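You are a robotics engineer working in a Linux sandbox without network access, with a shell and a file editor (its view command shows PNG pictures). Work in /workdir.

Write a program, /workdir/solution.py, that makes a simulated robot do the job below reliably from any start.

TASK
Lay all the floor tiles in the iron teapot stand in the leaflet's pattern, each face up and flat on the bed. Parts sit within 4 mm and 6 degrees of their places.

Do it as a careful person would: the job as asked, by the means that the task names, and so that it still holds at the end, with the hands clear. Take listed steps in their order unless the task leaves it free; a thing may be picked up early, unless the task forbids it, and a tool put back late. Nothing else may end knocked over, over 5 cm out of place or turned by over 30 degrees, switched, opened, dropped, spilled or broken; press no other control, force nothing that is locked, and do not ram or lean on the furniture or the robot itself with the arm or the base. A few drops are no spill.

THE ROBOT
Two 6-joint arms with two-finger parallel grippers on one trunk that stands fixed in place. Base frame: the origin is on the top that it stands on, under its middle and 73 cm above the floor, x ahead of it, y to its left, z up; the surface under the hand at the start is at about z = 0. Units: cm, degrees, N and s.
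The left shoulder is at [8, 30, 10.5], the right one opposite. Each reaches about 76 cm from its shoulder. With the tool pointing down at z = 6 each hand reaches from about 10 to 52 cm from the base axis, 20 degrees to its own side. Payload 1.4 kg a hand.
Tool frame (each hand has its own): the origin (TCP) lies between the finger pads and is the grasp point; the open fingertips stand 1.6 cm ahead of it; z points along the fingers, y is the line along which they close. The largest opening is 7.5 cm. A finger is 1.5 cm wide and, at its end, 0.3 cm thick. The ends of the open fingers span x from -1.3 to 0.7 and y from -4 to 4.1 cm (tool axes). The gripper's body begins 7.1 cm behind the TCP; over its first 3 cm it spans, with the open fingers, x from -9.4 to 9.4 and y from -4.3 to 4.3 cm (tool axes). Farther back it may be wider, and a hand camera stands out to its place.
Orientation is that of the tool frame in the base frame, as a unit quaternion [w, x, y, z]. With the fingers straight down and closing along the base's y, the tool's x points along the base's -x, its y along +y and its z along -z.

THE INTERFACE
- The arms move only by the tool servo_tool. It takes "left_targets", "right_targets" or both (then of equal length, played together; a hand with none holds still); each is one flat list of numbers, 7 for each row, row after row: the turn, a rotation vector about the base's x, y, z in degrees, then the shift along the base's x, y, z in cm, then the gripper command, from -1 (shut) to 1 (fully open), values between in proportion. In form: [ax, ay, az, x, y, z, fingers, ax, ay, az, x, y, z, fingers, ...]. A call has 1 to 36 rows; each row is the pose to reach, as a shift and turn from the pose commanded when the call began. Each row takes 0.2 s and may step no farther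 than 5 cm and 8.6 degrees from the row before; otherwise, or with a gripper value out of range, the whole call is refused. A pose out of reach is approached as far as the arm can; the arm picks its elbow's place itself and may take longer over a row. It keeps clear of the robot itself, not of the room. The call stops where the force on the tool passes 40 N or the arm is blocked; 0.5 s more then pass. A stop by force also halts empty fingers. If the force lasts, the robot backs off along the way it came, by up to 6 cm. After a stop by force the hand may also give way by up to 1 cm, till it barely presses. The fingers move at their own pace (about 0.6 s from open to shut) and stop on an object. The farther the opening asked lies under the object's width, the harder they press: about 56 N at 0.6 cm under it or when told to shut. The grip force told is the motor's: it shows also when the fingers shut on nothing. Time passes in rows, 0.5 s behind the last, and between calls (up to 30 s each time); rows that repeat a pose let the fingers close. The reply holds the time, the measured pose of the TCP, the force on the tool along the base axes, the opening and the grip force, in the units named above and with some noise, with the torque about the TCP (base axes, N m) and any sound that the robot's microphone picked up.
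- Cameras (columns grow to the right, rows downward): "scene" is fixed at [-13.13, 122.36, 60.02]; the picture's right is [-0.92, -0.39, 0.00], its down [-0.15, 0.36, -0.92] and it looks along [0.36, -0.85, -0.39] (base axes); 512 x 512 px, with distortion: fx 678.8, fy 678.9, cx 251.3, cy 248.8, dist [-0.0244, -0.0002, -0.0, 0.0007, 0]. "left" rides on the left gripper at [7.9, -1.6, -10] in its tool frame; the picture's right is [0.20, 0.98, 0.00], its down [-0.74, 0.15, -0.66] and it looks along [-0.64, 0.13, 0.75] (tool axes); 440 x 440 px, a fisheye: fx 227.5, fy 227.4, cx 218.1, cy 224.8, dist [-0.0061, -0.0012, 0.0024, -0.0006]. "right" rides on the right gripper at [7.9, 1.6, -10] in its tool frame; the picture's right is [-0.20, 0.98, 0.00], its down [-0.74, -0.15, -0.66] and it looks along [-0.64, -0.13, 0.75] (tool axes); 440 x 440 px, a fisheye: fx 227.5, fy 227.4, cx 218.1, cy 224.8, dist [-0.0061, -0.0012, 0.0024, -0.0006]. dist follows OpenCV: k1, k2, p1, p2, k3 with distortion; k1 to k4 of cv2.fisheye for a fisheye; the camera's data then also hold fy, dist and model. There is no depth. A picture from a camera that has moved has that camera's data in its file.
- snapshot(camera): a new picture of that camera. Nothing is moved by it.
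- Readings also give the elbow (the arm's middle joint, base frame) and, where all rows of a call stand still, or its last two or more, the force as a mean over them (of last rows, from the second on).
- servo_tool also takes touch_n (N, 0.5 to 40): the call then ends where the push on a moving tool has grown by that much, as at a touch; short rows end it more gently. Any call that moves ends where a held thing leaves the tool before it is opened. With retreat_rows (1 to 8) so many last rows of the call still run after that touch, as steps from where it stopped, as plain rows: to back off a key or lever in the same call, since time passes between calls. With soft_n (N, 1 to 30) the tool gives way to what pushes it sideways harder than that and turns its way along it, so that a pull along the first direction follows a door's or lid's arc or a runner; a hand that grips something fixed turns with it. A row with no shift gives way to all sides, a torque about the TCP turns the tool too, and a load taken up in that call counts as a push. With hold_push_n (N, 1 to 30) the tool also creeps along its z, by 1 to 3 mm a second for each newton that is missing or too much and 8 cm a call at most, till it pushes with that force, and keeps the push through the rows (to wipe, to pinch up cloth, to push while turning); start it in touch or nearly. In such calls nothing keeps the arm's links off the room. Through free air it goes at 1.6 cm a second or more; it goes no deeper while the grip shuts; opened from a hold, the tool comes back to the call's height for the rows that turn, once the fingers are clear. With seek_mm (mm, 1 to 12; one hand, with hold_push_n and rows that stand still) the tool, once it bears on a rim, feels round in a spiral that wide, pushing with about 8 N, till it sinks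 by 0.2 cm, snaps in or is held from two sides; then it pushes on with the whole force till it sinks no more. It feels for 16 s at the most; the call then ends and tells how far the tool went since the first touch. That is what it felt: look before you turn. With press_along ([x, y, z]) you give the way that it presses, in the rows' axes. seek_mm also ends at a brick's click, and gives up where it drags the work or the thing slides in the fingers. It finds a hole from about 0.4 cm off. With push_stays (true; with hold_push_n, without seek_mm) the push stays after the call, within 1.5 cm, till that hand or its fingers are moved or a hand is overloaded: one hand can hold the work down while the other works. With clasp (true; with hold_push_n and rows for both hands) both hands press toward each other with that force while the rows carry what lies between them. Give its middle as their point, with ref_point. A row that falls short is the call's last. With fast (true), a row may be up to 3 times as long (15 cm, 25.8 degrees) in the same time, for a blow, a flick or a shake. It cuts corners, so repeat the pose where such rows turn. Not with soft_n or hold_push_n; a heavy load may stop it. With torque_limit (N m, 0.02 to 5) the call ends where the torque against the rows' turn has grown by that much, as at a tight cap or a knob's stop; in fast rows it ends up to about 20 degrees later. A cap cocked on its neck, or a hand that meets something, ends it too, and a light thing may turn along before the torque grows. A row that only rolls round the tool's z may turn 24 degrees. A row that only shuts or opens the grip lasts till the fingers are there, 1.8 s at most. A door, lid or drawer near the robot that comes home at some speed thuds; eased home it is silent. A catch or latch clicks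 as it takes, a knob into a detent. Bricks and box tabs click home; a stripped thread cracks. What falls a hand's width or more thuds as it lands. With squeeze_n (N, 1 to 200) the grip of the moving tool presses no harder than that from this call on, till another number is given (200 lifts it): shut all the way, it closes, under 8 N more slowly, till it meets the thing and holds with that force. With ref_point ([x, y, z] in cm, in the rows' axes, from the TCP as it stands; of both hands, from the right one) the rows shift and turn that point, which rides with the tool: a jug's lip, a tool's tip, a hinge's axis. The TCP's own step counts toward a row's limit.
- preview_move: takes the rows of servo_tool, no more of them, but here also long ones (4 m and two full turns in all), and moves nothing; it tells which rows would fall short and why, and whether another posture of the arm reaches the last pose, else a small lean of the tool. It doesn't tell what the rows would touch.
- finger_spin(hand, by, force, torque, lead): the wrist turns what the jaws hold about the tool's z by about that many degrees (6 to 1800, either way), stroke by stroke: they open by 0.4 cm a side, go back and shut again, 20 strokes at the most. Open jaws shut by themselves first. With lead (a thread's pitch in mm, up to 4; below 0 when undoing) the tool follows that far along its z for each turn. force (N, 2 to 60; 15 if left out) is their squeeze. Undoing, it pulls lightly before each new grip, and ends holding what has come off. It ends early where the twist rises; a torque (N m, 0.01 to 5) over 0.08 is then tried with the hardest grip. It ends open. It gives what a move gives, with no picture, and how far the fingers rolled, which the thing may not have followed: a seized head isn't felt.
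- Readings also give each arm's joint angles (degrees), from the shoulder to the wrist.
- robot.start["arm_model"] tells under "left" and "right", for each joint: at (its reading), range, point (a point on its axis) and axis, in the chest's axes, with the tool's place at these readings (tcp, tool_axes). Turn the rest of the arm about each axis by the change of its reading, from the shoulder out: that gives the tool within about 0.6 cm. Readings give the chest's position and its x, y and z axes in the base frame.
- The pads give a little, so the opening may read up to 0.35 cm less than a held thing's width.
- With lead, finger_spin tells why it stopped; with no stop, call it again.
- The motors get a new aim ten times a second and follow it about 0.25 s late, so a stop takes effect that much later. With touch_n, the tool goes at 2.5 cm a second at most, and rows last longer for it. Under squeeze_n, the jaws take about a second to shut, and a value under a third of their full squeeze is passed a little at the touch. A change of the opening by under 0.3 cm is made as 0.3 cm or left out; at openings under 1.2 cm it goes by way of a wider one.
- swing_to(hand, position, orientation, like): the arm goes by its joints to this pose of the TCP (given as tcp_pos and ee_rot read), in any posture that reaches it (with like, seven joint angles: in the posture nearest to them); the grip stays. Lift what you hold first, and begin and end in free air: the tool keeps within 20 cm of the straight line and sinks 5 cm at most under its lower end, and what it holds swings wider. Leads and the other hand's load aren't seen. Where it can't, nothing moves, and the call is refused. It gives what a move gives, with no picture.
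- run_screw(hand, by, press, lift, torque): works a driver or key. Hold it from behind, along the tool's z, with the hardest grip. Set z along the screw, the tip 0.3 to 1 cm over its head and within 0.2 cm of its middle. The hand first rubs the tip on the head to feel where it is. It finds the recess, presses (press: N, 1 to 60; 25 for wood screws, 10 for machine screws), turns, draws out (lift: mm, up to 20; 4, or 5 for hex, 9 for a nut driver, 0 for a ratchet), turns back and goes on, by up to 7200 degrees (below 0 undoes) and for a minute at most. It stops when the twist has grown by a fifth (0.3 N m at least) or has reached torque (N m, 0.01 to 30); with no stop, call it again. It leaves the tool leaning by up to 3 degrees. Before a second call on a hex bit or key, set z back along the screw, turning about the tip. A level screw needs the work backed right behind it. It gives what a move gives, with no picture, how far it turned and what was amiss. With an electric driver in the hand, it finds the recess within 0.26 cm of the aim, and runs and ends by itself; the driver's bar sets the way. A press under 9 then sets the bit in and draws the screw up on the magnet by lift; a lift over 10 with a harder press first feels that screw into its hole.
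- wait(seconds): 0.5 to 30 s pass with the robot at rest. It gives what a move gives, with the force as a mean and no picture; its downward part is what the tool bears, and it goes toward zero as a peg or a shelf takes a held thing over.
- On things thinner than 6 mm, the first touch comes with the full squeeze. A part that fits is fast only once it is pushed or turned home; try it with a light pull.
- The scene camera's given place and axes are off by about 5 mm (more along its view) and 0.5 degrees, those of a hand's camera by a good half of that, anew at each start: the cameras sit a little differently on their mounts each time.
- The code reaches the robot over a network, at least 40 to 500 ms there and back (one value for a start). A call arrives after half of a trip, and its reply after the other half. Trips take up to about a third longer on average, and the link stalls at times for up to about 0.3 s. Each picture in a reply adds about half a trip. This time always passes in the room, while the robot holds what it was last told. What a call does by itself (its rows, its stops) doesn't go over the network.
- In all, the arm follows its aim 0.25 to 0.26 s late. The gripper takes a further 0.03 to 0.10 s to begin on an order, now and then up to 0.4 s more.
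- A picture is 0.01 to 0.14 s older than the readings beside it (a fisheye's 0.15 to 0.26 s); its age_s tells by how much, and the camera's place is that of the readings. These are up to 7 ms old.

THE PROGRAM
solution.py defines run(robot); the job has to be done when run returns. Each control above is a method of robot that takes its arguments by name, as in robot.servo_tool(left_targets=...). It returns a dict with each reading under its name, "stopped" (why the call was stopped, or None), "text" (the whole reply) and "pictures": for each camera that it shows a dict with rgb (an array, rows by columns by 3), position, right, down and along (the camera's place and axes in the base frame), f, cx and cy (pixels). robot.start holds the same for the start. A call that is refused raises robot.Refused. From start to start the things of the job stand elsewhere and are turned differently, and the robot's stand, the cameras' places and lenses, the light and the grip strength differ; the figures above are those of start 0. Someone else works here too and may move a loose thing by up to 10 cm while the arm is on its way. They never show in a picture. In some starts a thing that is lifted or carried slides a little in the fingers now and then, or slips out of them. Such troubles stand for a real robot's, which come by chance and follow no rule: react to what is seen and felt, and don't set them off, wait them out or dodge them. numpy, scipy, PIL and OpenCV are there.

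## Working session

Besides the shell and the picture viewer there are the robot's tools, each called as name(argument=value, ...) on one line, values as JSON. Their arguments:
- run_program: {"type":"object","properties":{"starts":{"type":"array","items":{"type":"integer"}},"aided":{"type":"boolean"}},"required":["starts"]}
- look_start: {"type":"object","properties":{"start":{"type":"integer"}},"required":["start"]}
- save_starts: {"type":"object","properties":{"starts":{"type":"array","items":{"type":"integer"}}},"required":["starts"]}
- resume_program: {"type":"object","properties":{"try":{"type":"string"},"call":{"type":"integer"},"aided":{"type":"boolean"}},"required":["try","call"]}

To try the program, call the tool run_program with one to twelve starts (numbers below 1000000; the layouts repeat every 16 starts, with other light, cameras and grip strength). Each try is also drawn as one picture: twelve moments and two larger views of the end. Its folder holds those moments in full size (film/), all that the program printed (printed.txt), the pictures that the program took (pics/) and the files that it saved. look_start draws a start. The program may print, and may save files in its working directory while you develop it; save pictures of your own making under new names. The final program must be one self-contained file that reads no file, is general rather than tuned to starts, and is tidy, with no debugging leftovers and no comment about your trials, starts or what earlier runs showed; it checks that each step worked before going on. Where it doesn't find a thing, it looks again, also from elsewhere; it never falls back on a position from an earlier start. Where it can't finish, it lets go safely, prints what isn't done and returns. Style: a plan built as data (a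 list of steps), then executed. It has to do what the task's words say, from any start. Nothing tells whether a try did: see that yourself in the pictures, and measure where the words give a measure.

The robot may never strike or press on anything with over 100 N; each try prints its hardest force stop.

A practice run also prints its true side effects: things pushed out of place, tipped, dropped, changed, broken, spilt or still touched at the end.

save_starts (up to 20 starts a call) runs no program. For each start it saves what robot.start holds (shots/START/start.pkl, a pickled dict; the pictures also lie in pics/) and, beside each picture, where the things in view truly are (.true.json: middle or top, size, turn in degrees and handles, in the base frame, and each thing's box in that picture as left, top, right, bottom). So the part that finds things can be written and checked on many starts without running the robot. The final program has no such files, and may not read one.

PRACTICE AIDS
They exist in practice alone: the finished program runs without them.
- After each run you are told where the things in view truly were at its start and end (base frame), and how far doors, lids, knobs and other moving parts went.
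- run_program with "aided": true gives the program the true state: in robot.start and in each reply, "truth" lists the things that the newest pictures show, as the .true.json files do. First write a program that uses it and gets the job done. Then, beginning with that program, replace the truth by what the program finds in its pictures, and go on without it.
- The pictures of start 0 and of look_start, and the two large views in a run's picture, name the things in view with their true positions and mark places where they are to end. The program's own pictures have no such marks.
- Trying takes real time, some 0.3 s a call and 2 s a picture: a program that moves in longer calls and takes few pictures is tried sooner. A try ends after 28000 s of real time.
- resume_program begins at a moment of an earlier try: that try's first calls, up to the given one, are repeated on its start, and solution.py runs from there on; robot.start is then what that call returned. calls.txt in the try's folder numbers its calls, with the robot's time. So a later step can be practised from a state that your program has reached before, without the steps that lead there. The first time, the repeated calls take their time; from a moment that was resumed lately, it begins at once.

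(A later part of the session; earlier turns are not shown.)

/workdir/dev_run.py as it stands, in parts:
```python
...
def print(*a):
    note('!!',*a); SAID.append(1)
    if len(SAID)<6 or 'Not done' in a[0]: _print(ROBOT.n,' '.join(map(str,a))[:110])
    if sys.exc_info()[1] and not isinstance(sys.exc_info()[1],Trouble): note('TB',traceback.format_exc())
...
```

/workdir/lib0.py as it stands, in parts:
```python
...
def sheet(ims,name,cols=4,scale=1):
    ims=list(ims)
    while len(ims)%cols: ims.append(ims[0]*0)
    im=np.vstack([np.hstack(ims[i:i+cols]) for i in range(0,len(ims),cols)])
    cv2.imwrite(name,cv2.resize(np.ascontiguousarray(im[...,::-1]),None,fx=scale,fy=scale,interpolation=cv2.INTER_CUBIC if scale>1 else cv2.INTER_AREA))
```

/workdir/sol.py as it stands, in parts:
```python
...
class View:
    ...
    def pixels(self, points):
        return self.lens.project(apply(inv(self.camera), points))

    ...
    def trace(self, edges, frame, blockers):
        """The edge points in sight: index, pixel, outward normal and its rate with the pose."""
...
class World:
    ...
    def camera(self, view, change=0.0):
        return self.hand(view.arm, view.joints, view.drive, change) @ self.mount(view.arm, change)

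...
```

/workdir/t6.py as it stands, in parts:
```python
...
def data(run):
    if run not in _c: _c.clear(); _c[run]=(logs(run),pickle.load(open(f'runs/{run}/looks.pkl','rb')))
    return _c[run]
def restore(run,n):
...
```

run_program(starts=[64,66,69,71,72,75,77,79])

```text
start 64: the program ran to its end; ended at 2663 s after 1246 calls; force stops 0; side effects: none; picture: runs/019_start64/film.png
truly, at the start (base frame, cm): iron teapot stand middle [32.5, 5.0, 1.1], turned -90.0 degrees; long border tile middle [47.0, 3.3, 0.6], turned -95.0 degrees; long border tile middle [22.8, 4.3, 0.6], turned 91.0 degrees; short border tile middle [42.1, 31.9, 0.6], turned 90.0 degrees; short border tile middle [15.3, -22.4, 0.6], turned -167.0 degrees; small triangle tile middle [34.4, 34.1, 0.6], turned -115.0 degrees; small triangle tile middle [37.7, 45.8, 0.6], turned -105.0 degrees; small triangle tile middle [46.8, -23.1, 0.6], turned -51.0 degrees; small triangle tile middle [30.0, -33.7, 0.6], turned 24.0 degrees; large triangle tile middle [48.4, 37.7, 0.6], turned 133.0 degrees; large triangle tile middle [20.6, 42.1, 0.6], turned 152.0 degrees; large triangle tile middle [45.4, -14.9, 0.6], turned 143.0 degrees; large triangle tile middle [33.2, -23.1, 0.6], turned 99.0 degrees; flower tile middle [13.1, 8.7, 0.6], turned -108.0 degrees; flower tile middle [14.0, -6.2, 0.6], turned -127.0 degrees; flower tile middle [46.4, 49.3, 0.6], turned -11.0 degrees
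truly, at the end (base frame, cm): iron teapot stand middle [32.5, 5.0, 1.1], turned -90.0 degrees; long border tile middle [37.3, 5.0, 2.0], turned 90.0 degrees; long border tile middle [27.7, 5.2, 2.0], turned 90.0 degrees; short border tile middle [32.4, 17.0, 2.0], turned 0.0 degrees; short border tile middle [32.4, -7.0, 2.0], turned -180.0 degrees; small triangle tile middle [29.6, 15.1, 2.0], turned 45.0 degrees; small triangle tile middle [35.1, 14.9, 2.0], turned -45.0 degrees; small triangle tile middle [35.3, -4.9, 2.0], turned -133.0 degrees; small triangle tile middle [29.8, -5.0, 2.0], turned 135.0 degrees; large triangle tile middle [34.5, 1.1, 2.0], turned 90.0 degrees; large triangle tile middle [34.5, 8.7, 2.0], turned 90.0 degrees; large triangle tile middle [30.6, 1.4, 2.0], turned -91.0 degrees; large triangle tile middle [30.5, 8.7, 2.0], turned -90.0 degrees; flower tile middle [32.5, 12.3, 2.0], turned 45.0 degrees; flower tile middle [32.5, -2.3, 2.0], turned -45.0 degrees; flower tile middle [32.5, 5.0, 2.0], turned 45.0 degrees
123 lay the long border at (0, 4.7): FORCED DROP way long border [23.74  4.47 92.29]
209 lay the long border at (0, -4.7): FORCED DROP hover long border [ 36.62   5.27 -88.58]
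245 lay the short border at (11.9, 0): FORCED DROP way short border [33.44 19.13 14.52]
370 lay the short border at (-11.9, 0): a short border has slipped in the fingers
467 lay the small triangle at (9.885, 2.685): FORCED DROP way small triangle [  31.41   28.87 -175.12]
real 2413 cpu 243

start 66: the program crashed; ended at 4427 s after 2600 calls; force stops 0; side effects: none; picture: runs/019_start66/film.png
truly, at the start (base frame, cm): iron teapot stand middle [42.0, 17.2, 1.1], turned -134.0 degrees; long border tile middle [55.2, 15.5, 0.6], turned -135.0 degrees; long border tile middle [32.0, 22.4, 0.6], turned 44.0 degrees; short border tile middle [44.2, 40.3, 0.6], turned -42.0 degrees; short border tile middle [28.7, -21.6, 0.6], turned -156.0 degrees; small triangle tile middle [59.3, 37.5, 0.6], turned 122.0 degrees; small triangle tile middle [79.0, 23.8, 0.6], turned 122.0 degrees; small triangle tile middle [18.0, -21.3, 0.6], turned 29.0 degrees; small triangle tile middle [17.2, 1.6, 0.6], turned -150.0 degrees; large triangle tile middle [49.4, 60.0, 0.6], turned 17.0 degrees; large triangle tile middle [34.0, 47.0, 0.6], turned 15.0 degrees; large triangle tile middle [18.3, 25.6, 0.6], turned 147.0 degrees; large triangle tile middle [0.1, 15.1, 0.6], turned 72.0 degrees; flower tile middle [77.4, 42.2, 0.6], turned 115.0 degrees; flower tile middle [22.6, -5.1, 0.6], turned -62.0 degrees; flower tile middle [70.2, 35.7, 0.6], turned 119.0 degrees
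truly, at the end (base frame, cm): iron teapot stand middle [42.0, 17.2, 1.1], turned -134.0 degrees; long border tile middle [45.4, 13.9, 2.0], turned -134.0 degrees; long border tile middle [38.6, 20.5, 2.0], turned 47.0 degrees; short border tile middle [50.3, 25.9, 2.0], turned -44.0 degrees; short border tile middle [33.7, 8.6, 2.0], turned -44.0 degrees; small triangle tile middle [50.9, 22.6, 2.0], turned -89.0 degrees; small triangle tile middle [33.5, 11.8, 2.0], turned 89.0 degrees; small triangle tile middle [37.1, 8.1, 2.0], turned -178.0 degrees; small triangle tile middle [46.9, 26.5, 2.0], turned 1.0 degrees; large triangle tile middle [35.4, 40.0, 0.6], turned 17.0 degrees; large triangle tile middle [34.0, 47.0, 0.6], turned 15.0 degrees; large triangle tile middle [18.3, 25.6, 0.6], turned 147.0 degrees; large triangle tile middle [0.1, 15.1, 0.6], turned 72.0 degrees; flower tile middle [26.9, 37.3, 0.6], turned 87.0 degrees; flower tile middle [22.6, -5.1, 0.6], turned -62.0 degrees; flower tile middle [33.1, 32.3, 0.6], turned 114.0 degrees
443 lay the long border at (0, -4.7): FORCED DROP way long border [37.08 20.29 44.75]
540 lay the short border at (11.9, 0): a short border isn't to be seen where it lay
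610 lay the short border at (-11.9, 0): FORCED DROP way short border [35.18 -3.23 98.38]
701 lay the small triangle at (9.885, 2.685): FORCED DROP hover small triangle [46.1  25.63  0.79]
756 lay the small triangle at (9.885, -2.685): FORCED DROP way small triangle [40.34 32.27 52.09]
real 3699 cpu 590
too long

start 69: the program ran to its end; ended at 2235 s after 1084 calls; force stops 0; side effects: none; picture: runs/019_start69/film.png
truly, at the start (base frame, cm): iron teapot stand middle [28.9, -34.5, 1.1], turned -88.0 degrees; long border tile middle [42.6, -39.0, 0.6], turned -70.0 degrees; long border tile middle [18.2, -25.3, 0.6], turned -92.0 degrees; short border tile middle [10.9, -4.2, 0.6], turned 69.0 degrees; short border tile middle [45.5, -72.2, 0.6], turned 91.0 degrees; small triangle tile middle [9.2, -15.5, 0.6], turned -132.0 degrees; small triangle tile middle [23.0, -1.6, 0.6], turned 97.0 degrees; small triangle tile middle [23.1, -57.6, 0.6], turned 104.0 degrees; small triangle tile middle [55.5, -65.3, 0.6], turned 104.0 degrees; large triangle tile middle [35.9, -10.9, 0.6], turned 129.0 degrees; large triangle tile middle [43.8, 0.1, 0.6], turned 7.0 degrees; large triangle tile middle [44.7, -54.3, 0.6], turned 14.0 degrees; large triangle tile middle [22.1, -69.8, 0.6], turned -107.0 degrees; flower tile middle [50.1, -6.8, 0.6], turned 92.0 degrees; flower tile middle [10.2, -45.8, 0.6], turned -79.0 degrees; flower tile middle [30.5, 3.4, 0.6], turned -60.0 degrees
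truly, at the end (base frame, cm): iron teapot stand middle [28.9, -34.5, 1.1], turned -88.0 degrees; long border tile middle [24.1, -34.6, 2.0], turned 92.0 degrees; long border tile middle [33.7, -34.3, 2.0], turned -88.0 degrees; short border tile middle [28.3, -22.5, 2.0], turned 2.0 degrees; short border tile middle [29.3, -46.5, 2.0], turned -178.0 degrees; small triangle tile middle [31.3, -24.3, 2.0], turned -43.0 degrees; small triangle tile middle [25.7, -24.5, 2.0], turned 47.0 degrees; small triangle tile middle [26.6, -44.5, 2.0], turned 137.0 degrees; small triangle tile middle [32.2, -44.4, 2.0], turned -133.0 degrees; large triangle tile middle [26.7, -30.8, 2.0], turned -88.0 degrees; large triangle tile middle [31.1, -38.1, 2.0], turned 92.0 degrees; large triangle tile middle [27.1, -38.1, 2.0], turned -88.0 degrees; large triangle tile middle [30.6, -30.7, 2.0], turned 93.0 degrees; flower tile middle [29.1, -41.6, 2.0], turned 47.0 degrees; flower tile middle [28.6, -27.0, 2.0], turned -132.0 degrees; flower tile middle [28.9, -34.5, 2.0], turned -134.0 degrees
215 lay the long border at (0, -4.7): a long border isn't to be seen where it lay
261 lay the long border at (0, -4.7): FORCED DROP hover long border [ 34.31 -33.59  93.27]
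348 lay the short border at (-11.9, 0): FORCED DROP hover short border [  30.42  -45.97 -176.86]
471 lay the small triangle at (9.885, 2.685): FORCED DROP hover small triangle [ 26.66 -24.2   48.24]
531 lay the small triangle at (9.885, -2.685): FORCED DROP way small triangle [ 29.9  -22.6  -49.88]
real 2133 cpu 222

start 71: the program ran to its end; ended at 3151 s after 1561 calls; force stops 0; side effects: none; picture: runs/019_start71/film.png
truly, at the start (base frame, cm): iron teapot stand middle [39.9, -22.7, 1.1], turned -45.0 degrees; long border tile middle [45.3, -13.7, 0.6], turned -41.0 degrees; long border tile middle [37.1, -35.7, 0.6], turned -53.0 degrees; short border tile middle [10.4, -9.8, 0.6], turned 53.0 degrees; short border tile middle [60.4, -43.1, 0.6], turned -80.0 degrees; small triangle tile middle [30.1, -0.4, 0.6], turned 14.0 degrees; small triangle tile middle [19.0, -14.3, 0.6], turned 106.0 degrees; small triangle tile middle [55.0, -56.2, 0.6], turned 56.0 degrees; small triangle tile middle [35.3, -50.9, 0.6], turned 94.0 degrees; large triangle tile middle [32.2, 12.5, 0.6], turned 150.0 degrees; large triangle tile middle [23.1, -35.3, 0.6], turned -76.0 degrees; large triangle tile middle [48.2, -49.4, 0.6], turned 0.0 degrees; large triangle tile middle [45.8, -63.1, 0.6], turned 39.0 degrees; flower tile middle [23.9, -8.7, 0.6], turned -152.0 degrees; flower tile middle [69.8, -35.5, 0.6], turned -157.0 degrees; flower tile middle [12.0, 3.0, 0.6], turned 154.0 degrees
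truly, at the end (base frame, cm): iron teapot stand middle [39.9, -22.7, 1.1], turned -45.0 degrees; long border tile middle [43.4, -19.3, 2.0], turned -45.0 degrees; long border tile middle [36.5, -26.1, 2.0], turned -45.0 degrees; short border tile middle [31.5, -14.1, 2.0], turned 45.0 degrees; short border tile middle [48.3, -31.2, 2.0], turned -135.0 degrees; small triangle tile middle [34.8, -13.5, 2.0], turned 0.0 degrees; small triangle tile middle [31.0, -17.6, 2.0], turned 90.0 degrees; small triangle tile middle [49.1, -27.8, 2.0], turned -90.0 degrees; small triangle tile middle [44.9, -31.7, 2.0], turned 180.0 degrees; large triangle tile middle [43.8, -23.7, 2.0], turned 135.0 degrees; large triangle tile middle [35.8, -21.3, 2.0], turned -44.0 degrees; large triangle tile middle [41.2, -26.5, 2.0], turned -45.0 degrees; large triangle tile middle [38.8, -18.7, 2.0], turned 135.0 degrees; flower tile middle [45.0, -27.8, 2.0], turned 0.0 degrees; flower tile middle [34.8, -17.5, 2.0], turned 180.0 degrees; flower tile middle [39.9, -22.7, 2.0], turned 0.0 degrees
293 lay the long border at (0, 4.7): FORCED DROP way long border [ 38.41 -32.03 131.83]
416 lay the short border at (11.9, 0): FORCED DROP hover short border [ 31.92 -13.67  45.5 ]
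562 lay the short border at (-11.9, 0): it doesn't go in
660 lay the short border at (-11.9, 0): it doesn't go in
747 lay the short border at (-11.9, 0): it doesn't go in
real 2885 cpu 273

start 72: the program ran to its end; ended at 3924 s after 2071 calls; force stops 0; side effects: none; picture: runs/019_start72/film.png
truly, at the start (base frame, cm): iron teapot stand middle [32.5, -35.0, 1.1], turned -90.0 degrees; long border tile middle [44.2, -38.4, 0.6], turned -86.0 degrees; long border tile middle [6.6, -44.7, 0.6], turned 4.0 degrees; short border tile middle [34.3, -12.8, 0.6], turned -34.0 degrees; short border tile middle [36.6, -73.7, 0.6], turned 149.0 degrees; small triangle tile middle [20.7, -15.2, 0.6], turned -113.0 degrees; small triangle tile middle [35.8, 0.6, 0.6], turned 51.0 degrees; small triangle tile middle [43.4, -56.3, 0.6], turned -153.0 degrees; small triangle tile middle [19.9, -51.4, 0.6], turned -172.0 degrees; large triangle tile middle [51.5, -2.3, 0.6], turned -98.0 degrees; large triangle tile middle [26.7, -2.1, 0.6], turned 156.0 degrees; large triangle tile middle [23.3, -63.0, 0.6], turned 49.0 degrees; large triangle tile middle [8.8, -68.9, 0.6], turned -138.0 degrees; flower tile middle [18.8, -28.0, 0.6], turned -64.0 degrees; flower tile middle [18.3, -37.3, 0.6], turned -146.0 degrees; flower tile middle [22.8, 9.8, 0.6], turned -90.0 degrees
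truly, at the end (base frame, cm): iron teapot stand middle [32.5, -35.0, 1.1], turned -90.0 degrees; long border tile middle [27.7, -35.0, 2.0], turned 90.0 degrees; long border tile middle [37.3, -34.9, 2.0], turned 90.0 degrees; short border tile middle [32.5, -23.0, 2.0], turned 0.0 degrees; short border tile middle [32.6, -47.0, 2.0], turned -180.0 degrees; small triangle tile middle [29.6, -45.1, 2.0], turned 135.0 degrees; small triangle tile middle [35.1, -44.1, 2.0], turned -124.0 degrees; small triangle tile middle [35.3, -25.0, 2.0], turned -44.0 degrees; small triangle tile middle [29.9, -25.1, 2.0], turned 46.0 degrees; large triangle tile middle [47.4, 2.7, 0.6], turned -95.0 degrees; large triangle tile middle [26.7, -2.1, 0.6], turned 156.0 degrees; large triangle tile middle [23.3, -63.0, 0.6], turned 49.0 degrees; large triangle tile middle [8.8, -68.9, 0.6], turned -138.0 degrees; flower tile middle [18.8, -28.0, 0.6], turned -64.0 degrees; flower tile middle [18.3, -37.3, 0.6], turned -146.0 degrees; flower tile middle [22.8, 9.8, 0.6], turned -90.0 degrees
97 fetch the far tiles: the fingers missed a large triangle
109 fetch the far tiles: a large triangle isn't to be seen where it lay
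188 lay the long border at (0, -4.7): the right arm has no free way
215 lay the long border at (0, -4.7): the right arm has no free way
237 lay the long border at (0, -4.7): the right arm has no free way
2069 Not done: lay the small triangle at (-9.885, -2.685); lay the red flower at (7.2, 0); lay the red flower at (-
real 3523 cpu 851

start 75: the program ran to its end; ended at 1877 s after 830 calls; force stops 0; side effects: none; picture: runs/019_start75/film.png
truly, at the start (base frame, cm): iron teapot stand middle [33.3, -15.2, 1.1], turned -90.0 degrees; long border tile middle [45.7, -10.3, 0.6], turned -93.0 degrees; long border tile middle [12.2, 8.3, 0.6], turned -86.0 degrees; short border tile middle [49.7, 12.5, 0.6], turned 35.0 degrees; short border tile middle [45.9, -33.3, 0.6], turned -101.0 degrees; small triangle tile middle [38.4, 7.1, 0.6], turned 31.0 degrees; small triangle tile middle [31.5, -38.4, 0.6], turned -79.0 degrees; small triangle tile middle [10.3, -42.7, 0.6], turned -30.0 degrees; large triangle tile middle [47.9, 29.0, 0.6], turned -77.0 degrees; large triangle tile middle [36.3, 23.6, 0.6], turned 142.0 degrees; large triangle tile middle [41.2, -47.4, 0.6], turned 5.0 degrees; large triangle tile middle [22.7, -47.2, 0.6], turned 135.0 degrees; flower tile middle [22.9, 9.6, 0.6], turned -41.0 degrees; flower tile middle [13.7, -14.9, 0.6], turned 97.0 degrees; flower tile middle [31.1, 6.4, 0.6], turned -166.0 degrees; tile leaflet middle [61.8, -18.0, 13.3], turned -90.0 degrees
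truly, at the end (base frame, cm): iron teapot stand middle [33.3, -15.2, 1.1], turned -90.0 degrees; long border tile middle [41.8, -13.6, 1.1], turned -90.0 degrees; long border tile middle [28.5, -15.3, 2.0], turned -90.0 degrees; short border tile middle [49.7, 12.5, 0.6], turned 35.0 degrees; short border tile middle [45.9, -33.3, 0.6], turned -101.0 degrees; small triangle tile middle [17.1, 24.4, 0.6], turned 83.0 degrees; small triangle tile middle [38.4, 7.1, 0.6], turned 31.0 degrees; small triangle tile middle [31.5, -38.4, 0.6], turned -79.0 degrees; small triangle tile middle [10.3, -42.7, 0.6], turned -30.0 degrees; large triangle tile middle [47.9, 29.0, 0.6], turned -77.0 degrees; large triangle tile middle [36.3, 23.6, 0.6], turned 142.0 degrees; large triangle tile middle [41.2, -47.4, 0.6], turned 5.0 degrees; large triangle tile middle [22.7, -47.2, 0.6], turned 135.0 degrees; flower tile middle [22.9, 9.6, 0.6], turned -41.0 degrees; flower tile middle [13.7, -14.9, 0.6], turned 97.0 degrees; flower tile middle [31.1, 6.4, 0.6], turned -166.0 degrees
107 lay the long border at (0, -4.7): FORCED DROP way long border [ 39.2 -15.2  88.4]
320 lay the long border at (0, -4.7): a fallen tile can't be picked up
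376 lay the long border at (0, -4.7): a long border isn't to be seen where it lay
451 lay the long border at (0, -4.7): a long border isn't to be seen where it lay
472 lay the long border at (0, -4.7): a long border isn't to be seen where it lay
828 Not done: lay the long border at (0, -4.7); lay the short border at (11.9, 0); lay the short border at (-11.9,
real 1685 cpu 325

start 77: the program crashed; ended at 4952 s after 2600 calls; force stops 0; side effects: none; picture: runs/019_start77/film.png
truly, at the start (base frame, cm): iron teapot stand middle [40.3, -15.6, 1.1], turned -47.0 degrees; long border tile middle [55.5, -8.9, 0.6], turned -45.0 degrees; long border tile middle [31.0, -35.6, 0.6], turned 128.0 degrees; short border tile middle [24.4, 5.3, 0.6], turned 89.0 degrees; short border tile middle [35.9, -26.4, 0.6], turned -48.0 degrees; small triangle tile middle [20.8, 17.4, 0.6], turned 71.0 degrees; small triangle tile middle [37.4, 7.3, 0.6], turned 97.0 degrees; small triangle tile middle [60.1, -32.6, 0.6], turned -159.0 degrees; small triangle tile middle [63.4, -22.8, 0.6], turned 63.0 degrees; large triangle tile middle [6.6, -15.7, 0.6], turned -103.0 degrees; large triangle tile middle [10.8, 3.2, 0.6], turned 137.0 degrees; large triangle tile middle [41.0, -49.6, 0.6], turned 60.0 degrees; large triangle tile middle [57.3, -46.3, 0.6], turned -42.0 degrees; flower tile middle [20.5, -4.5, 0.6], turned -43.0 degrees; flower tile middle [66.6, -38.7, 0.6], turned -43.0 degrees; flower tile middle [24.0, -18.0, 0.6], turned 21.0 degrees
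truly, at the end (base frame, cm): iron teapot stand middle [40.3, -15.6, 1.1], turned -47.0 degrees; long border tile middle [36.8, -18.9, 2.0], turned 133.0 degrees; long border tile middle [43.9, -12.3, 2.0], turned -47.0 degrees; short border tile middle [48.5, -24.4, 2.0], turned 43.0 degrees; short border tile middle [32.1, -6.9, 2.0], turned 44.0 degrees; small triangle tile middle [49.3, -20.9, 2.0], turned -92.0 degrees; small triangle tile middle [45.1, -24.7, 2.0], turned 177.0 degrees; small triangle tile middle [31.6, -10.3, 2.0], turned 89.0 degrees; small triangle tile middle [35.5, -6.7, 2.0], turned -2.0 degrees; large triangle tile middle [36.4, -14.3, 2.0], turned -46.0 degrees; large triangle tile middle [10.8, 3.2, 0.6], turned 137.0 degrees; large triangle tile middle [40.9, -29.8, 1.7], turned -12.0 degrees; large triangle tile middle [39.2, -11.7, 2.0], turned 133.0 degrees; flower tile middle [35.3, -10.5, 2.0], turned -91.0 degrees; flower tile middle [45.2, -20.8, 2.0], turned 88.0 degrees; flower tile middle [24.0, -18.0, 0.6], turned 21.0 degrees
65 fetch the far tiles: the fingers missed a long border
255 lay the long border at (0, -4.7): FORCED DROP way long border [ 34.7  -32.28 127.98]
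370 lay the long border at (0, -4.7): not found: long border, small triangle
485 lay the short border at (11.9, 0): FORCED DROP way short border [ 35.14 -24.28 143.47]
648 lay the small triangle at (9.885, -2.685): FORCED DROP hover small triangle [34.89 -7.41 -2.78]
real 4355 cpu 762
too long

start 79: the program ran to its end; ended at 5465 s after 2574 calls; force stops 0; side effects: none; picture: runs/019_start79/film.png
truly, at the start (base frame, cm): iron teapot stand middle [32.5, 5.0, 1.1], turned -90.0 degrees; long border tile middle [44.8, 10.3, 0.6], turned -82.0 degrees; long border tile middle [11.0, 0.7, 0.6], turned -112.0 degrees; short border tile middle [37.0, 32.3, 0.6], turned 105.0 degrees; short border tile middle [28.0, -15.2, 0.6], turned -11.0 degrees; small triangle tile middle [12.7, 16.5, 0.6], turned 76.0 degrees; small triangle tile middle [25.2, 26.2, 0.6], turned -126.0 degrees; small triangle tile middle [20.8, -4.4, 0.6], turned -132.0 degrees; small triangle tile middle [21.5, 11.7, 0.6], turned -20.0 degrees; large triangle tile middle [55.0, 25.4, 0.6], turned -147.0 degrees; large triangle tile middle [13.0, 45.9, 0.6], turned -92.0 degrees; large triangle tile middle [40.7, -25.5, 0.6], turned -37.0 degrees; large triangle tile middle [13.7, -18.3, 0.6], turned 34.0 degrees; flower tile middle [43.8, 47.7, 0.6], turned -8.0 degrees; flower tile middle [25.3, -22.9, 0.6], turned -138.0 degrees; flower tile middle [55.1, 35.6, 0.6], turned 125.0 degrees
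truly, at the end (base frame, cm): iron teapot stand middle [32.5, 5.0, 1.1], turned -90.0 degrees; long border tile middle [37.3, 4.9, 2.0], turned -90.0 degrees; short border tile middle [32.5, 17.0, 2.0], turned 0.0 degrees; small triangle tile middle [29.7, 15.0, 2.0], turned 45.0 degrees; small triangle tile middle [35.4, 15.0, 2.0], turned -46.0 degrees; large triangle tile middle [38.6, 21.6, 1.7], turned 163.0 degrees; large triangle tile middle [40.7, -25.5, 0.6], turned -37.0 degrees; flower tile middle [32.5, 12.2, 2.0], turned 134.0 degrees; flower tile middle [55.1, 35.6, 0.6], turned 125.0 degrees
105 lay the long border at (0, 4.7): FORCED DROP hover long border [28.73  4.71 89.28]
155 lay the long border at (0, -4.7): FORCED DROP hover long border [38.14  4.65 89.  ]
238 lay the short border at (-11.9, 0): FORCED DROP way short border [ 31.6  -10.91 172.96]
303 lay the small triangle at (9.885, 2.685): the left arm has no free way
322 lay the small triangle at (9.885, 2.685): FORCED DROP way small triangle [ 25.5   25.15 172.7 ]
2572 Not done: lay the large triangle at (3.6, -1.82); lay the large triangle at (-3.6, 1.82); lay the large triang
real 4319 cpu 705
```

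```bash
cd /workdir && cp -r src src_019 && cat > ev.py <<'E'
# event trace
import sys,re
for run in sys.argv[1:]:
    run,*r=run.split(':'); lo,hi=map(int,r) if r else (0,9999); out=''
    for l in open(f'runs/{run.replace("/","_start")}/trace.txt'):
        if not l[:4].strip().isdigit() or not lo<=int(l[:4])<=hi: continue
        n,w=l.split()[:2]; v=[float(x) for x in re.findall(r'-?\d+\.\d*',l)]
        if w=='!!':
            t=l.split(':',1)[-1].strip()
            if 'FORCED' in t: out+=f'\n{n} DROP {" ".join(t.split()[2:4])}:'
            else: out+=f' [{n} {t.replace("triangle","").replace("border","").replace("the ","").replace(" to be seen where it lay","seen")[:48]}]'
        elif w=='best_pose': out+=(' chk' if 'check' in l else f' {n}S:{l.split()[2][:3]}')+(f'(z{v[3]:.1f} t{l.split("tilt")[1].split()[0]})' if v else '-')
        elif w=='rescue': out+=' R'; res=True
        elif w=='nudge': out+=' nudge' if 'True' in l else ' NOnudge'
        elif w=='let_go': out+=' LAID' if v else ' aside'
        elif w=='push': out+=' push'
        elif w in('flip','TB'): out+=' '+l.strip()
    for _ in range(3): out=re.sub(r'( NOnudge| LAID)\1+',r'\1*',out)
    print(run,out)
E
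python ev.py 019/64 019/69 019/71; for s in 66:0:1500 72:0:1300 75:0:400 77:0:1900 79:0:1500; do python ev.py 019/$s | cut -c1-650; done
```

```text
019/64 
123 DROP way long: LAID
209 DROP hover long: 231S:lon(z1.4 t1)
245 DROP way short: 265S:sho(z1.6 t17) R aside LAID [370 a short  has slipped in fingers] aside nudge LAID
467 DROP way small: LAID aside
567 DROP hover small: 589S:sma(z1.5 t4) LAID
644 DROP way small: aside LAID
772 DROP way red: 792S:red(z2.6 t0) R aside LAID*
1028 DROP way large: LAID
1117 DROP hover large: 1139S:lar(z1.4 t2) nudge NOnudge*
1177 DROP way blue: LAID NOnudge*
019/69  push aside push push aside LAID [215 a long  isn'tseen]
261 DROP hover long: 283S:lon(z1.4 t0) LAID
348 DROP hover short: 370S:sho(z1.8 t4) R aside LAID
471 DROP hover small: 495S:sma(z1.4 t0) nudge
531 DROP way small: 551S:sma(z2.3 t22) R aside LAID*
716 DROP way red: LAID*
885 DROP way large: LAID
959 DROP hover large: 979S:lar(z1.4 t1) LAID chk(z1.4 t4) LAID
019/71  push push push push aside push push push push push aside
293 DROP way long: LAID*
416 DROP hover short: 436S:sho(z1.4 t0) nudge aside [562 it doesn't go in] aside [660 it doesn't go in] aside [747 it doesn't go in] aside nudge LAID
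840 DROP hover small: 860S:sma(z1.4 t2)
874 DROP way small: LAID*
988 DROP way small: 1008S:sma(z2.6 t1) R aside LAID*
1139 DROP way red: 1159S:red(z2.6 t0) R aside LAID
1249 DROP hover large: 1269S:lar(z1.4 t1)
1281 DROP way large: LAID chk(z1.4 t2)
1362 DROP way large: LAID aside
1464 DROP hover large: 1486S:lar(z1.4 t2) nudge LAID NOnudge*
019/66  aside aside push aside push push aside push push push push push 325S:sma(z-0.1 t0) push push push push LAID
443 DROP way long: 463S:lon(z1.4 t0) R aside LAID [540 a short  isn'tseen] LAID
610 DROP way short: LAID
701 DROP hover small: 723S:sma(z1.4 t0) nudge
756 DROP way small: LAID
831 DROP hover small: 851S:sma(z1.4 t1)
873 DROP way small: aside LAID
980 DROP way red: 1000S:red- 1015S:red- 1015S:lar- 1033S:red- [1089 not found: red flower] 1107S:red- 1122S:red- 1137S:red- 1137S:lar- 1155S:red- [1211 not found: red flower] 1229S:red- 1244S:red- 1259S:red- 1259S:lar- 1277S:red- [1333 not found: red flower] 1351S:red- 1366S:red- 1381S:red- 1381S:lar- 1399S:red- [1455 not found: red flower] 1473S:red- 1488S:red-
019/72  aside [97 fingers missed a large ] [109 a large  isn'tseen] LAID push [188 right arm has no free way] push [215 right arm has no free way] push [237 right arm has no free way] push [268 right arm has no free way] push [298 right arm has no free way] push
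352 DROP hover long: 372S:lon(z1.4 t1) nudge
410 DROP way short: LAID push LAID*
614 DROP hover small: 636S:sma(z1.4 t1) nudge
672 DROP hover small: 692S:sma(z1.4 t1) R NOnudge 707S:sma(z1.4 t1) R NOnudge 722S:sma(z1.4 t1) R NOnudge 737S:sma(z1.4 t1) R NOnudge 752S:sma(z1.4 t1) R NOnudge 767S:sma(z1.4 t1) R NOnudge [767 a fallen tile can't be picked up] 785S:sma(z1.4 t1) R NOnudge 800S:sma(z1.4 t1) R NOnudge 815S:sma(z1.4 t1) R NOnudge 830S:sma(z1.4 t1) R NOnudge 845S:sma(z1.4 t1) R NOnudge 860S:sma(z1.4 t1) R NOnudge [860 a fallen tile can't be picked up] 878S:sma(z1.4 t1) R NOnudge 893S:sma(z1.4 t1) R NOnudge 908S:sma(z1.4 t1) R NOnudge 923S:sma(z1.4 t1) R NOnudge 938S:sma(z1.4 t1) R NOnudge 953S:sma(z1.4 t1) R NOnudge [953 a fallen tile can't be picked up] 971S:sm
019/75  LAID
107 DROP way long: 127S:lon(z1.6 t29) R nudge 165S:lon(z1.3 t29) R nudge 200S:lon(z1.4 t28) R nudge 234S:lon(z1.4 t29) R nudge 268S:lon(z1.4 t29) R nudge 302S:lon(z1.4 t29) R nudge [320 a fallen tile can't be picked up] 338S:lon(z1.4 t29) R nudge 373S:lon(z1.3 t28) R [376 a long  isn'tseen] R nudge
019/77  [65 fingers missed a long ] aside aside aside aside aside LAID
255 DROP way long: 275S:lon- 275S:sma- 275S:blu- 293S:lon- 293S:sma- 308S:lon- 308S:sma- [370 not found: long , small ] 390S:lon(z0.9 t6) 390S:sma- R aside 428S:sma(z0.1 t1) LAID chk(z1.4 t1)
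485 DROP way short: LAID*
648 DROP hover small: 668S:sma(z1.5 t2)
683 DROP way small: aside LAID
787 DROP way small: 807S:sma(z2.6 t0) R aside LAID* chk(z1.3 t0) LAID [1008 a large  has slipped in fingers] aside LAID chk(z1.4 t3) LAID
1147 DROP way large: 1167S:lar- 1182S:lar- 1206S:lar- [1265 not found: large ] 1285S:lar- 1300S:lar- 1324S:lar- [1383 not found: large ] 1403S:lar- 1418S:lar- 1433S:lar- [1492 not found: large ] 1512S:lar- 1548S:lar- [1607 not found: large ] 1627S:lar- 1642S:lar- 1666S:lar- [1725 not found: large ] 1745S:lar- 1760S:lar- 1775S:lar- [1834 not found: large ] 1854S:lar- 1869S:lar- 1884S:lar-
019/79  aside
105 DROP hover long: 127S:lon(z1.4 t5)
155 DROP hover long: 179S:lon(z1.4 t1) LAID
238 DROP way short: LAID [303 left arm has no free way]
322 DROP way small: LAID
414 DROP hover small: 436S:sma(z1.4 t1) nudge LAID [510 left arm has no free way] LAID
578 DROP way red: LAID
662 DROP way red: LAID
748 DROP way large: 768S:lar(z2.6 t1) R aside LAID chk(z1.4 t0)
882 DROP way large: 902S:lar- 917S:lar- 934S:lar- [995 not found: large ] 1013S:lar- 1028S:lar- 1045S:lar- [1106 not found: large ] 1124S:lar- 1139S:lar- 1156S:lar- [1217 not found: large ] 1235S:lar- 1250S:lar- 1267S:lar- [1328 not found: large ] 1346S:lar- 1361S:lar- 1378S:lar- [1446 not found: large ] 1464S:lar- 1479S:lar- 1496S:lar-
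```

```bash
cd /workdir && cat > at.py <<'E'
# crops around a world point in given looks: at.py RUN:x,y,z:lo:hi[:r]
from t6 import *
ims=[]
for a in sys.argv[1:]:
    r,p,lo,hi,*R=a.split(':'); run=r.replace('/','_start'); R=int(R[0]) if R else 50
    for n in [n for n in data(run)[1] if int(lo)<=n<=int(hi)][:int(os.environ.get('N',3))]:
        k,w,v=restore(run,n); v.camera=w.camera(v); c=v.pixels(np.array([eval(p)],float))[0].clip(R,440-R).astype(int)
        im=cv2.resize(np.uint8(255*(v.rgb[c[1]-R:c[1]+R,c[0]-R:c[0]+R]/255)**.75),(220,220),interpolation=cv2.INTER_CUBIC); cv2.putText(im,f'{r[4:]}:{n}',(2,12),0,.4,(255,0,0)); ims.append(im)
sheet(ims,'v/a.png',6,1)
E
python at.py 019/66:26.9,37.3,1:986:1000 019/77:40.9,-29.8,1.7:1153:1167 019/79:38.6,21.6,1.7:888:902 019/75:41.8,-13.6,1:113:127:110 019/72:35.1,-44.1,2.6:678:692 019/75:41.8,-13.6,1:288:302:110
```

```text
(no output)
```

View /workdir/v/a.png

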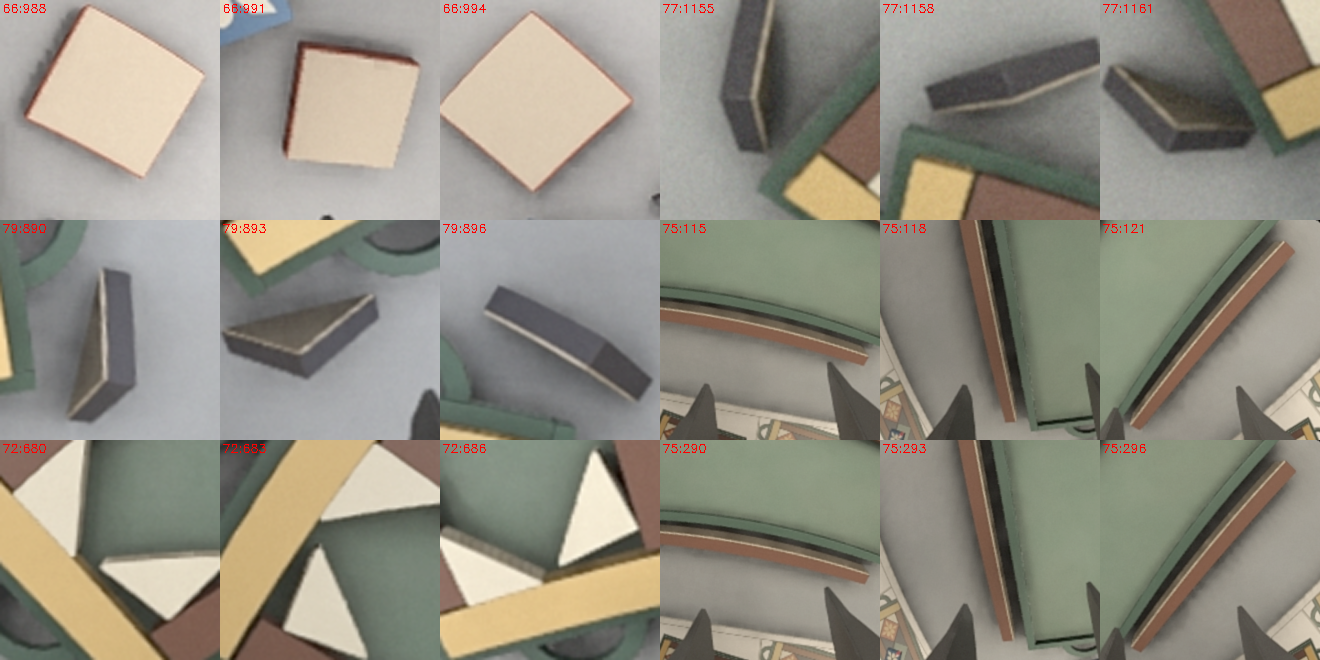

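```bash
cd /workdir && awk '$1>=340 && $1<=830' runs/019_start71/trace.txt | grep "let_go\|set_right\|nudge\|hover\|!!\| take [a-z]" | cut -c1-110; awk '$1>=500 && $1<=562' runs/019_start71/trace.txt | grep "sink\|  take" | cut -c1-80;  awk '$1>=150 && $1<=345' runs/019_start72/trace.txt | grep -v "check_hold\|sink\| confirm" | cut -c1-120; awk '($1>=296 && $1<=312) || ($1>=495 && $1<=520)' runs/019_start79/trace.txt | cut -c1-100
```

```text
 358   let_go [ 0.1   0.03 -0.    0.01 -0.11]
 358 take long border [ 45.7  -12.84 140.7 ] right 180 0
 376   hover goal [0.   0.18 0.68 0.   0.  ]
 396   let_go [-0.08 -0.04 -0.    0.01 -0.09]
 400 take short border [10.64 -9.84 54.37] right 0 0
 416 !! lay the short border at (11.9, 0): FORCED DROP hover short border [ 31.92 -13.67  45.5 ]
 436 set_right long border [-0.65 -0.03 -0.    0.01  0.19]
 458   nudge True [-0.49  0.43]
 461   set_right [-1.33 -0.01 -0.    0.01  0.28]
 461 take short border [ 54.67 -41.17  98.66] right 0 -12
 485   let_go 
 485 take short border [ 40.42 -38.57 -51.4 ] right 0 0
 510   hover goal [-0.6   0.    0.68  0.    0.  ]
 562 !! lay the short border at (-11.9, 0): it doesn't go in
 581   let_go 
 581 take short border [ 34.78 -30.76 -46.46] right 0 0
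 602   hover goal [-0.6   0.    0.68  0.    0.  ]
 660 !! lay the short border at (-11.9, 0): it doesn't go in
 680   let_go 
 680 take short border [ 37.4  -33.44 -46.36] right 0 0
 699   hover goal [-0.6   0.    0.68  0.    0.  ]
 747 !! lay the short border at (-11.9, 0): it doesn't go in
 766   let_go 
 766 set_right long border [-1.78 -0.04 -0.02  0.05  0.23]
 787   nudge True [-1.31  1.18]
 790   set_right [-0.05 -0.   -0.02  0.05  0.11]
 790 take short border [ 34.77 -30.96 -46.78] right 0 0
 808   hover goal [-0.05  0.    0.68  0.    0.  ]
 825   let_go [ 0.   -0.   -0.    0.02  0.33]
 825 take small triangle [ 19.28 -14.06 107.59] right 0 0
 512   sink ['[-0.59 -0.    0.71  0.18 -0.02] lag [ 0.04  2.36  0.17 -0.15  0.05
 519   sink ['[-0.59  0.03  0.67  0.53  0.05] lag [ 0.01  2.47  0.61 -0.44  0.01
 530   sink ['[-0.53 -0.01  0.66  0.75  0.11] lag [ 0.06  2.44 -0.01 -0.18  0.09
 539   sink ['[-0.6   0.2   0.66  1.38  0.01] lag [ 0.03  2.48  0.43 -0.25 -0.07
 551   sink ['[-0.51  0.01  0.62  1.33 -0.1 ] lag [-0.02  2.4   0.5  -0.07  0.08
 561   sink ['[-0.72 -0.    0.65  1.41  0.07] lag [ 0.12  2.31  0.63 -0.33  0.09
 152   hover goal [ 0.   -0.18  0.68  0.    0.  ]
 160   unload ['[-0.   -0.06  0.22  1.41 -0.09] lag [ 0.06 -0.49  0.34 -0.25  0.05  0.  ]']
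 162   slide ['[-0.04 -0.    0.22  1.55  0.  ] lag [-0.03 -0.01 -0.02  0.13 -0.1  -0.05]']
 168   let_go [-0.    0.03  0.    0.01  0.07]
 186 push long border [  8.95 -44.7    5.39] right tilt 35 [ 3.54 -3.54  0.  ]
 188 !! lay the long border at (0, -4.7): the right arm has no free way
 213 push long border [  8.96 -44.7    5.4 ] right tilt 35 [ 3.54 -3.54  0.  ]
 215 !! lay the long border at (0, -4.7): the right arm has no free way
 235 push long border [  8.96 -44.7    5.4 ] right tilt 35 [ 3.54 -3.54  0.  ]
 237 !! lay the long border at (0, -4.7): the right arm has no free way
 266 push long border [  8.96 -44.7    5.4 ] right tilt 35 [ 3.54 -3.54  0.  ]
 268 !! lay the long border at (0, -4.7): the right arm has no free way
 296 push long border [  8.96 -44.7    5.4 ] right tilt 35 [ 1.91 -4.62  0.  ]
 298 !! lay the long border at (0, -4.7): the right arm has no free way
 319 push long border [  8.96 -44.7    5.4 ] right tilt 20 [5. 0. 0.]
 336 take long border [ 12.92 -45.14   9.28] right 0 -12
 297   let_go [ 0.02  0.04  0.    0.01 -0.03]
 300 take small triangle [13.76 16.76 74.62] left 180 0
 303 !! lay the small triangle at (9.885, 2.685): the left arm has no free way
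 309 take small triangle [  26.5    26.22 -127.34] left 180 0
 495   unload ['[ 0.3  -0.29  1.11  0.04  0.18] lag [-0.17 -0.68  0.01  0.12 -0.03 -0.  ]']
 498   slide ['[0.07 0.   1.09 0.86 0.12] lag [-0.21 -0.08  0.04  0.24 -0.08  0.04]']
 499   check_hold [ 0.06 -0.03  1.08  0.8   0.02] slip [-0.    0.   -0.01 -0.08 -0.05  0.03]
 504   let_go [ 0.07 -0.3   0.01  0.02  3.02]
 507 take small triangle [13.76 16.77 74.63] left 180 0
 510 !! lay the small triangle at (-9.885, -2.685): the left arm has no free way
 515 take small triangle [13.76 16.77 74.63] left 180 -12
```

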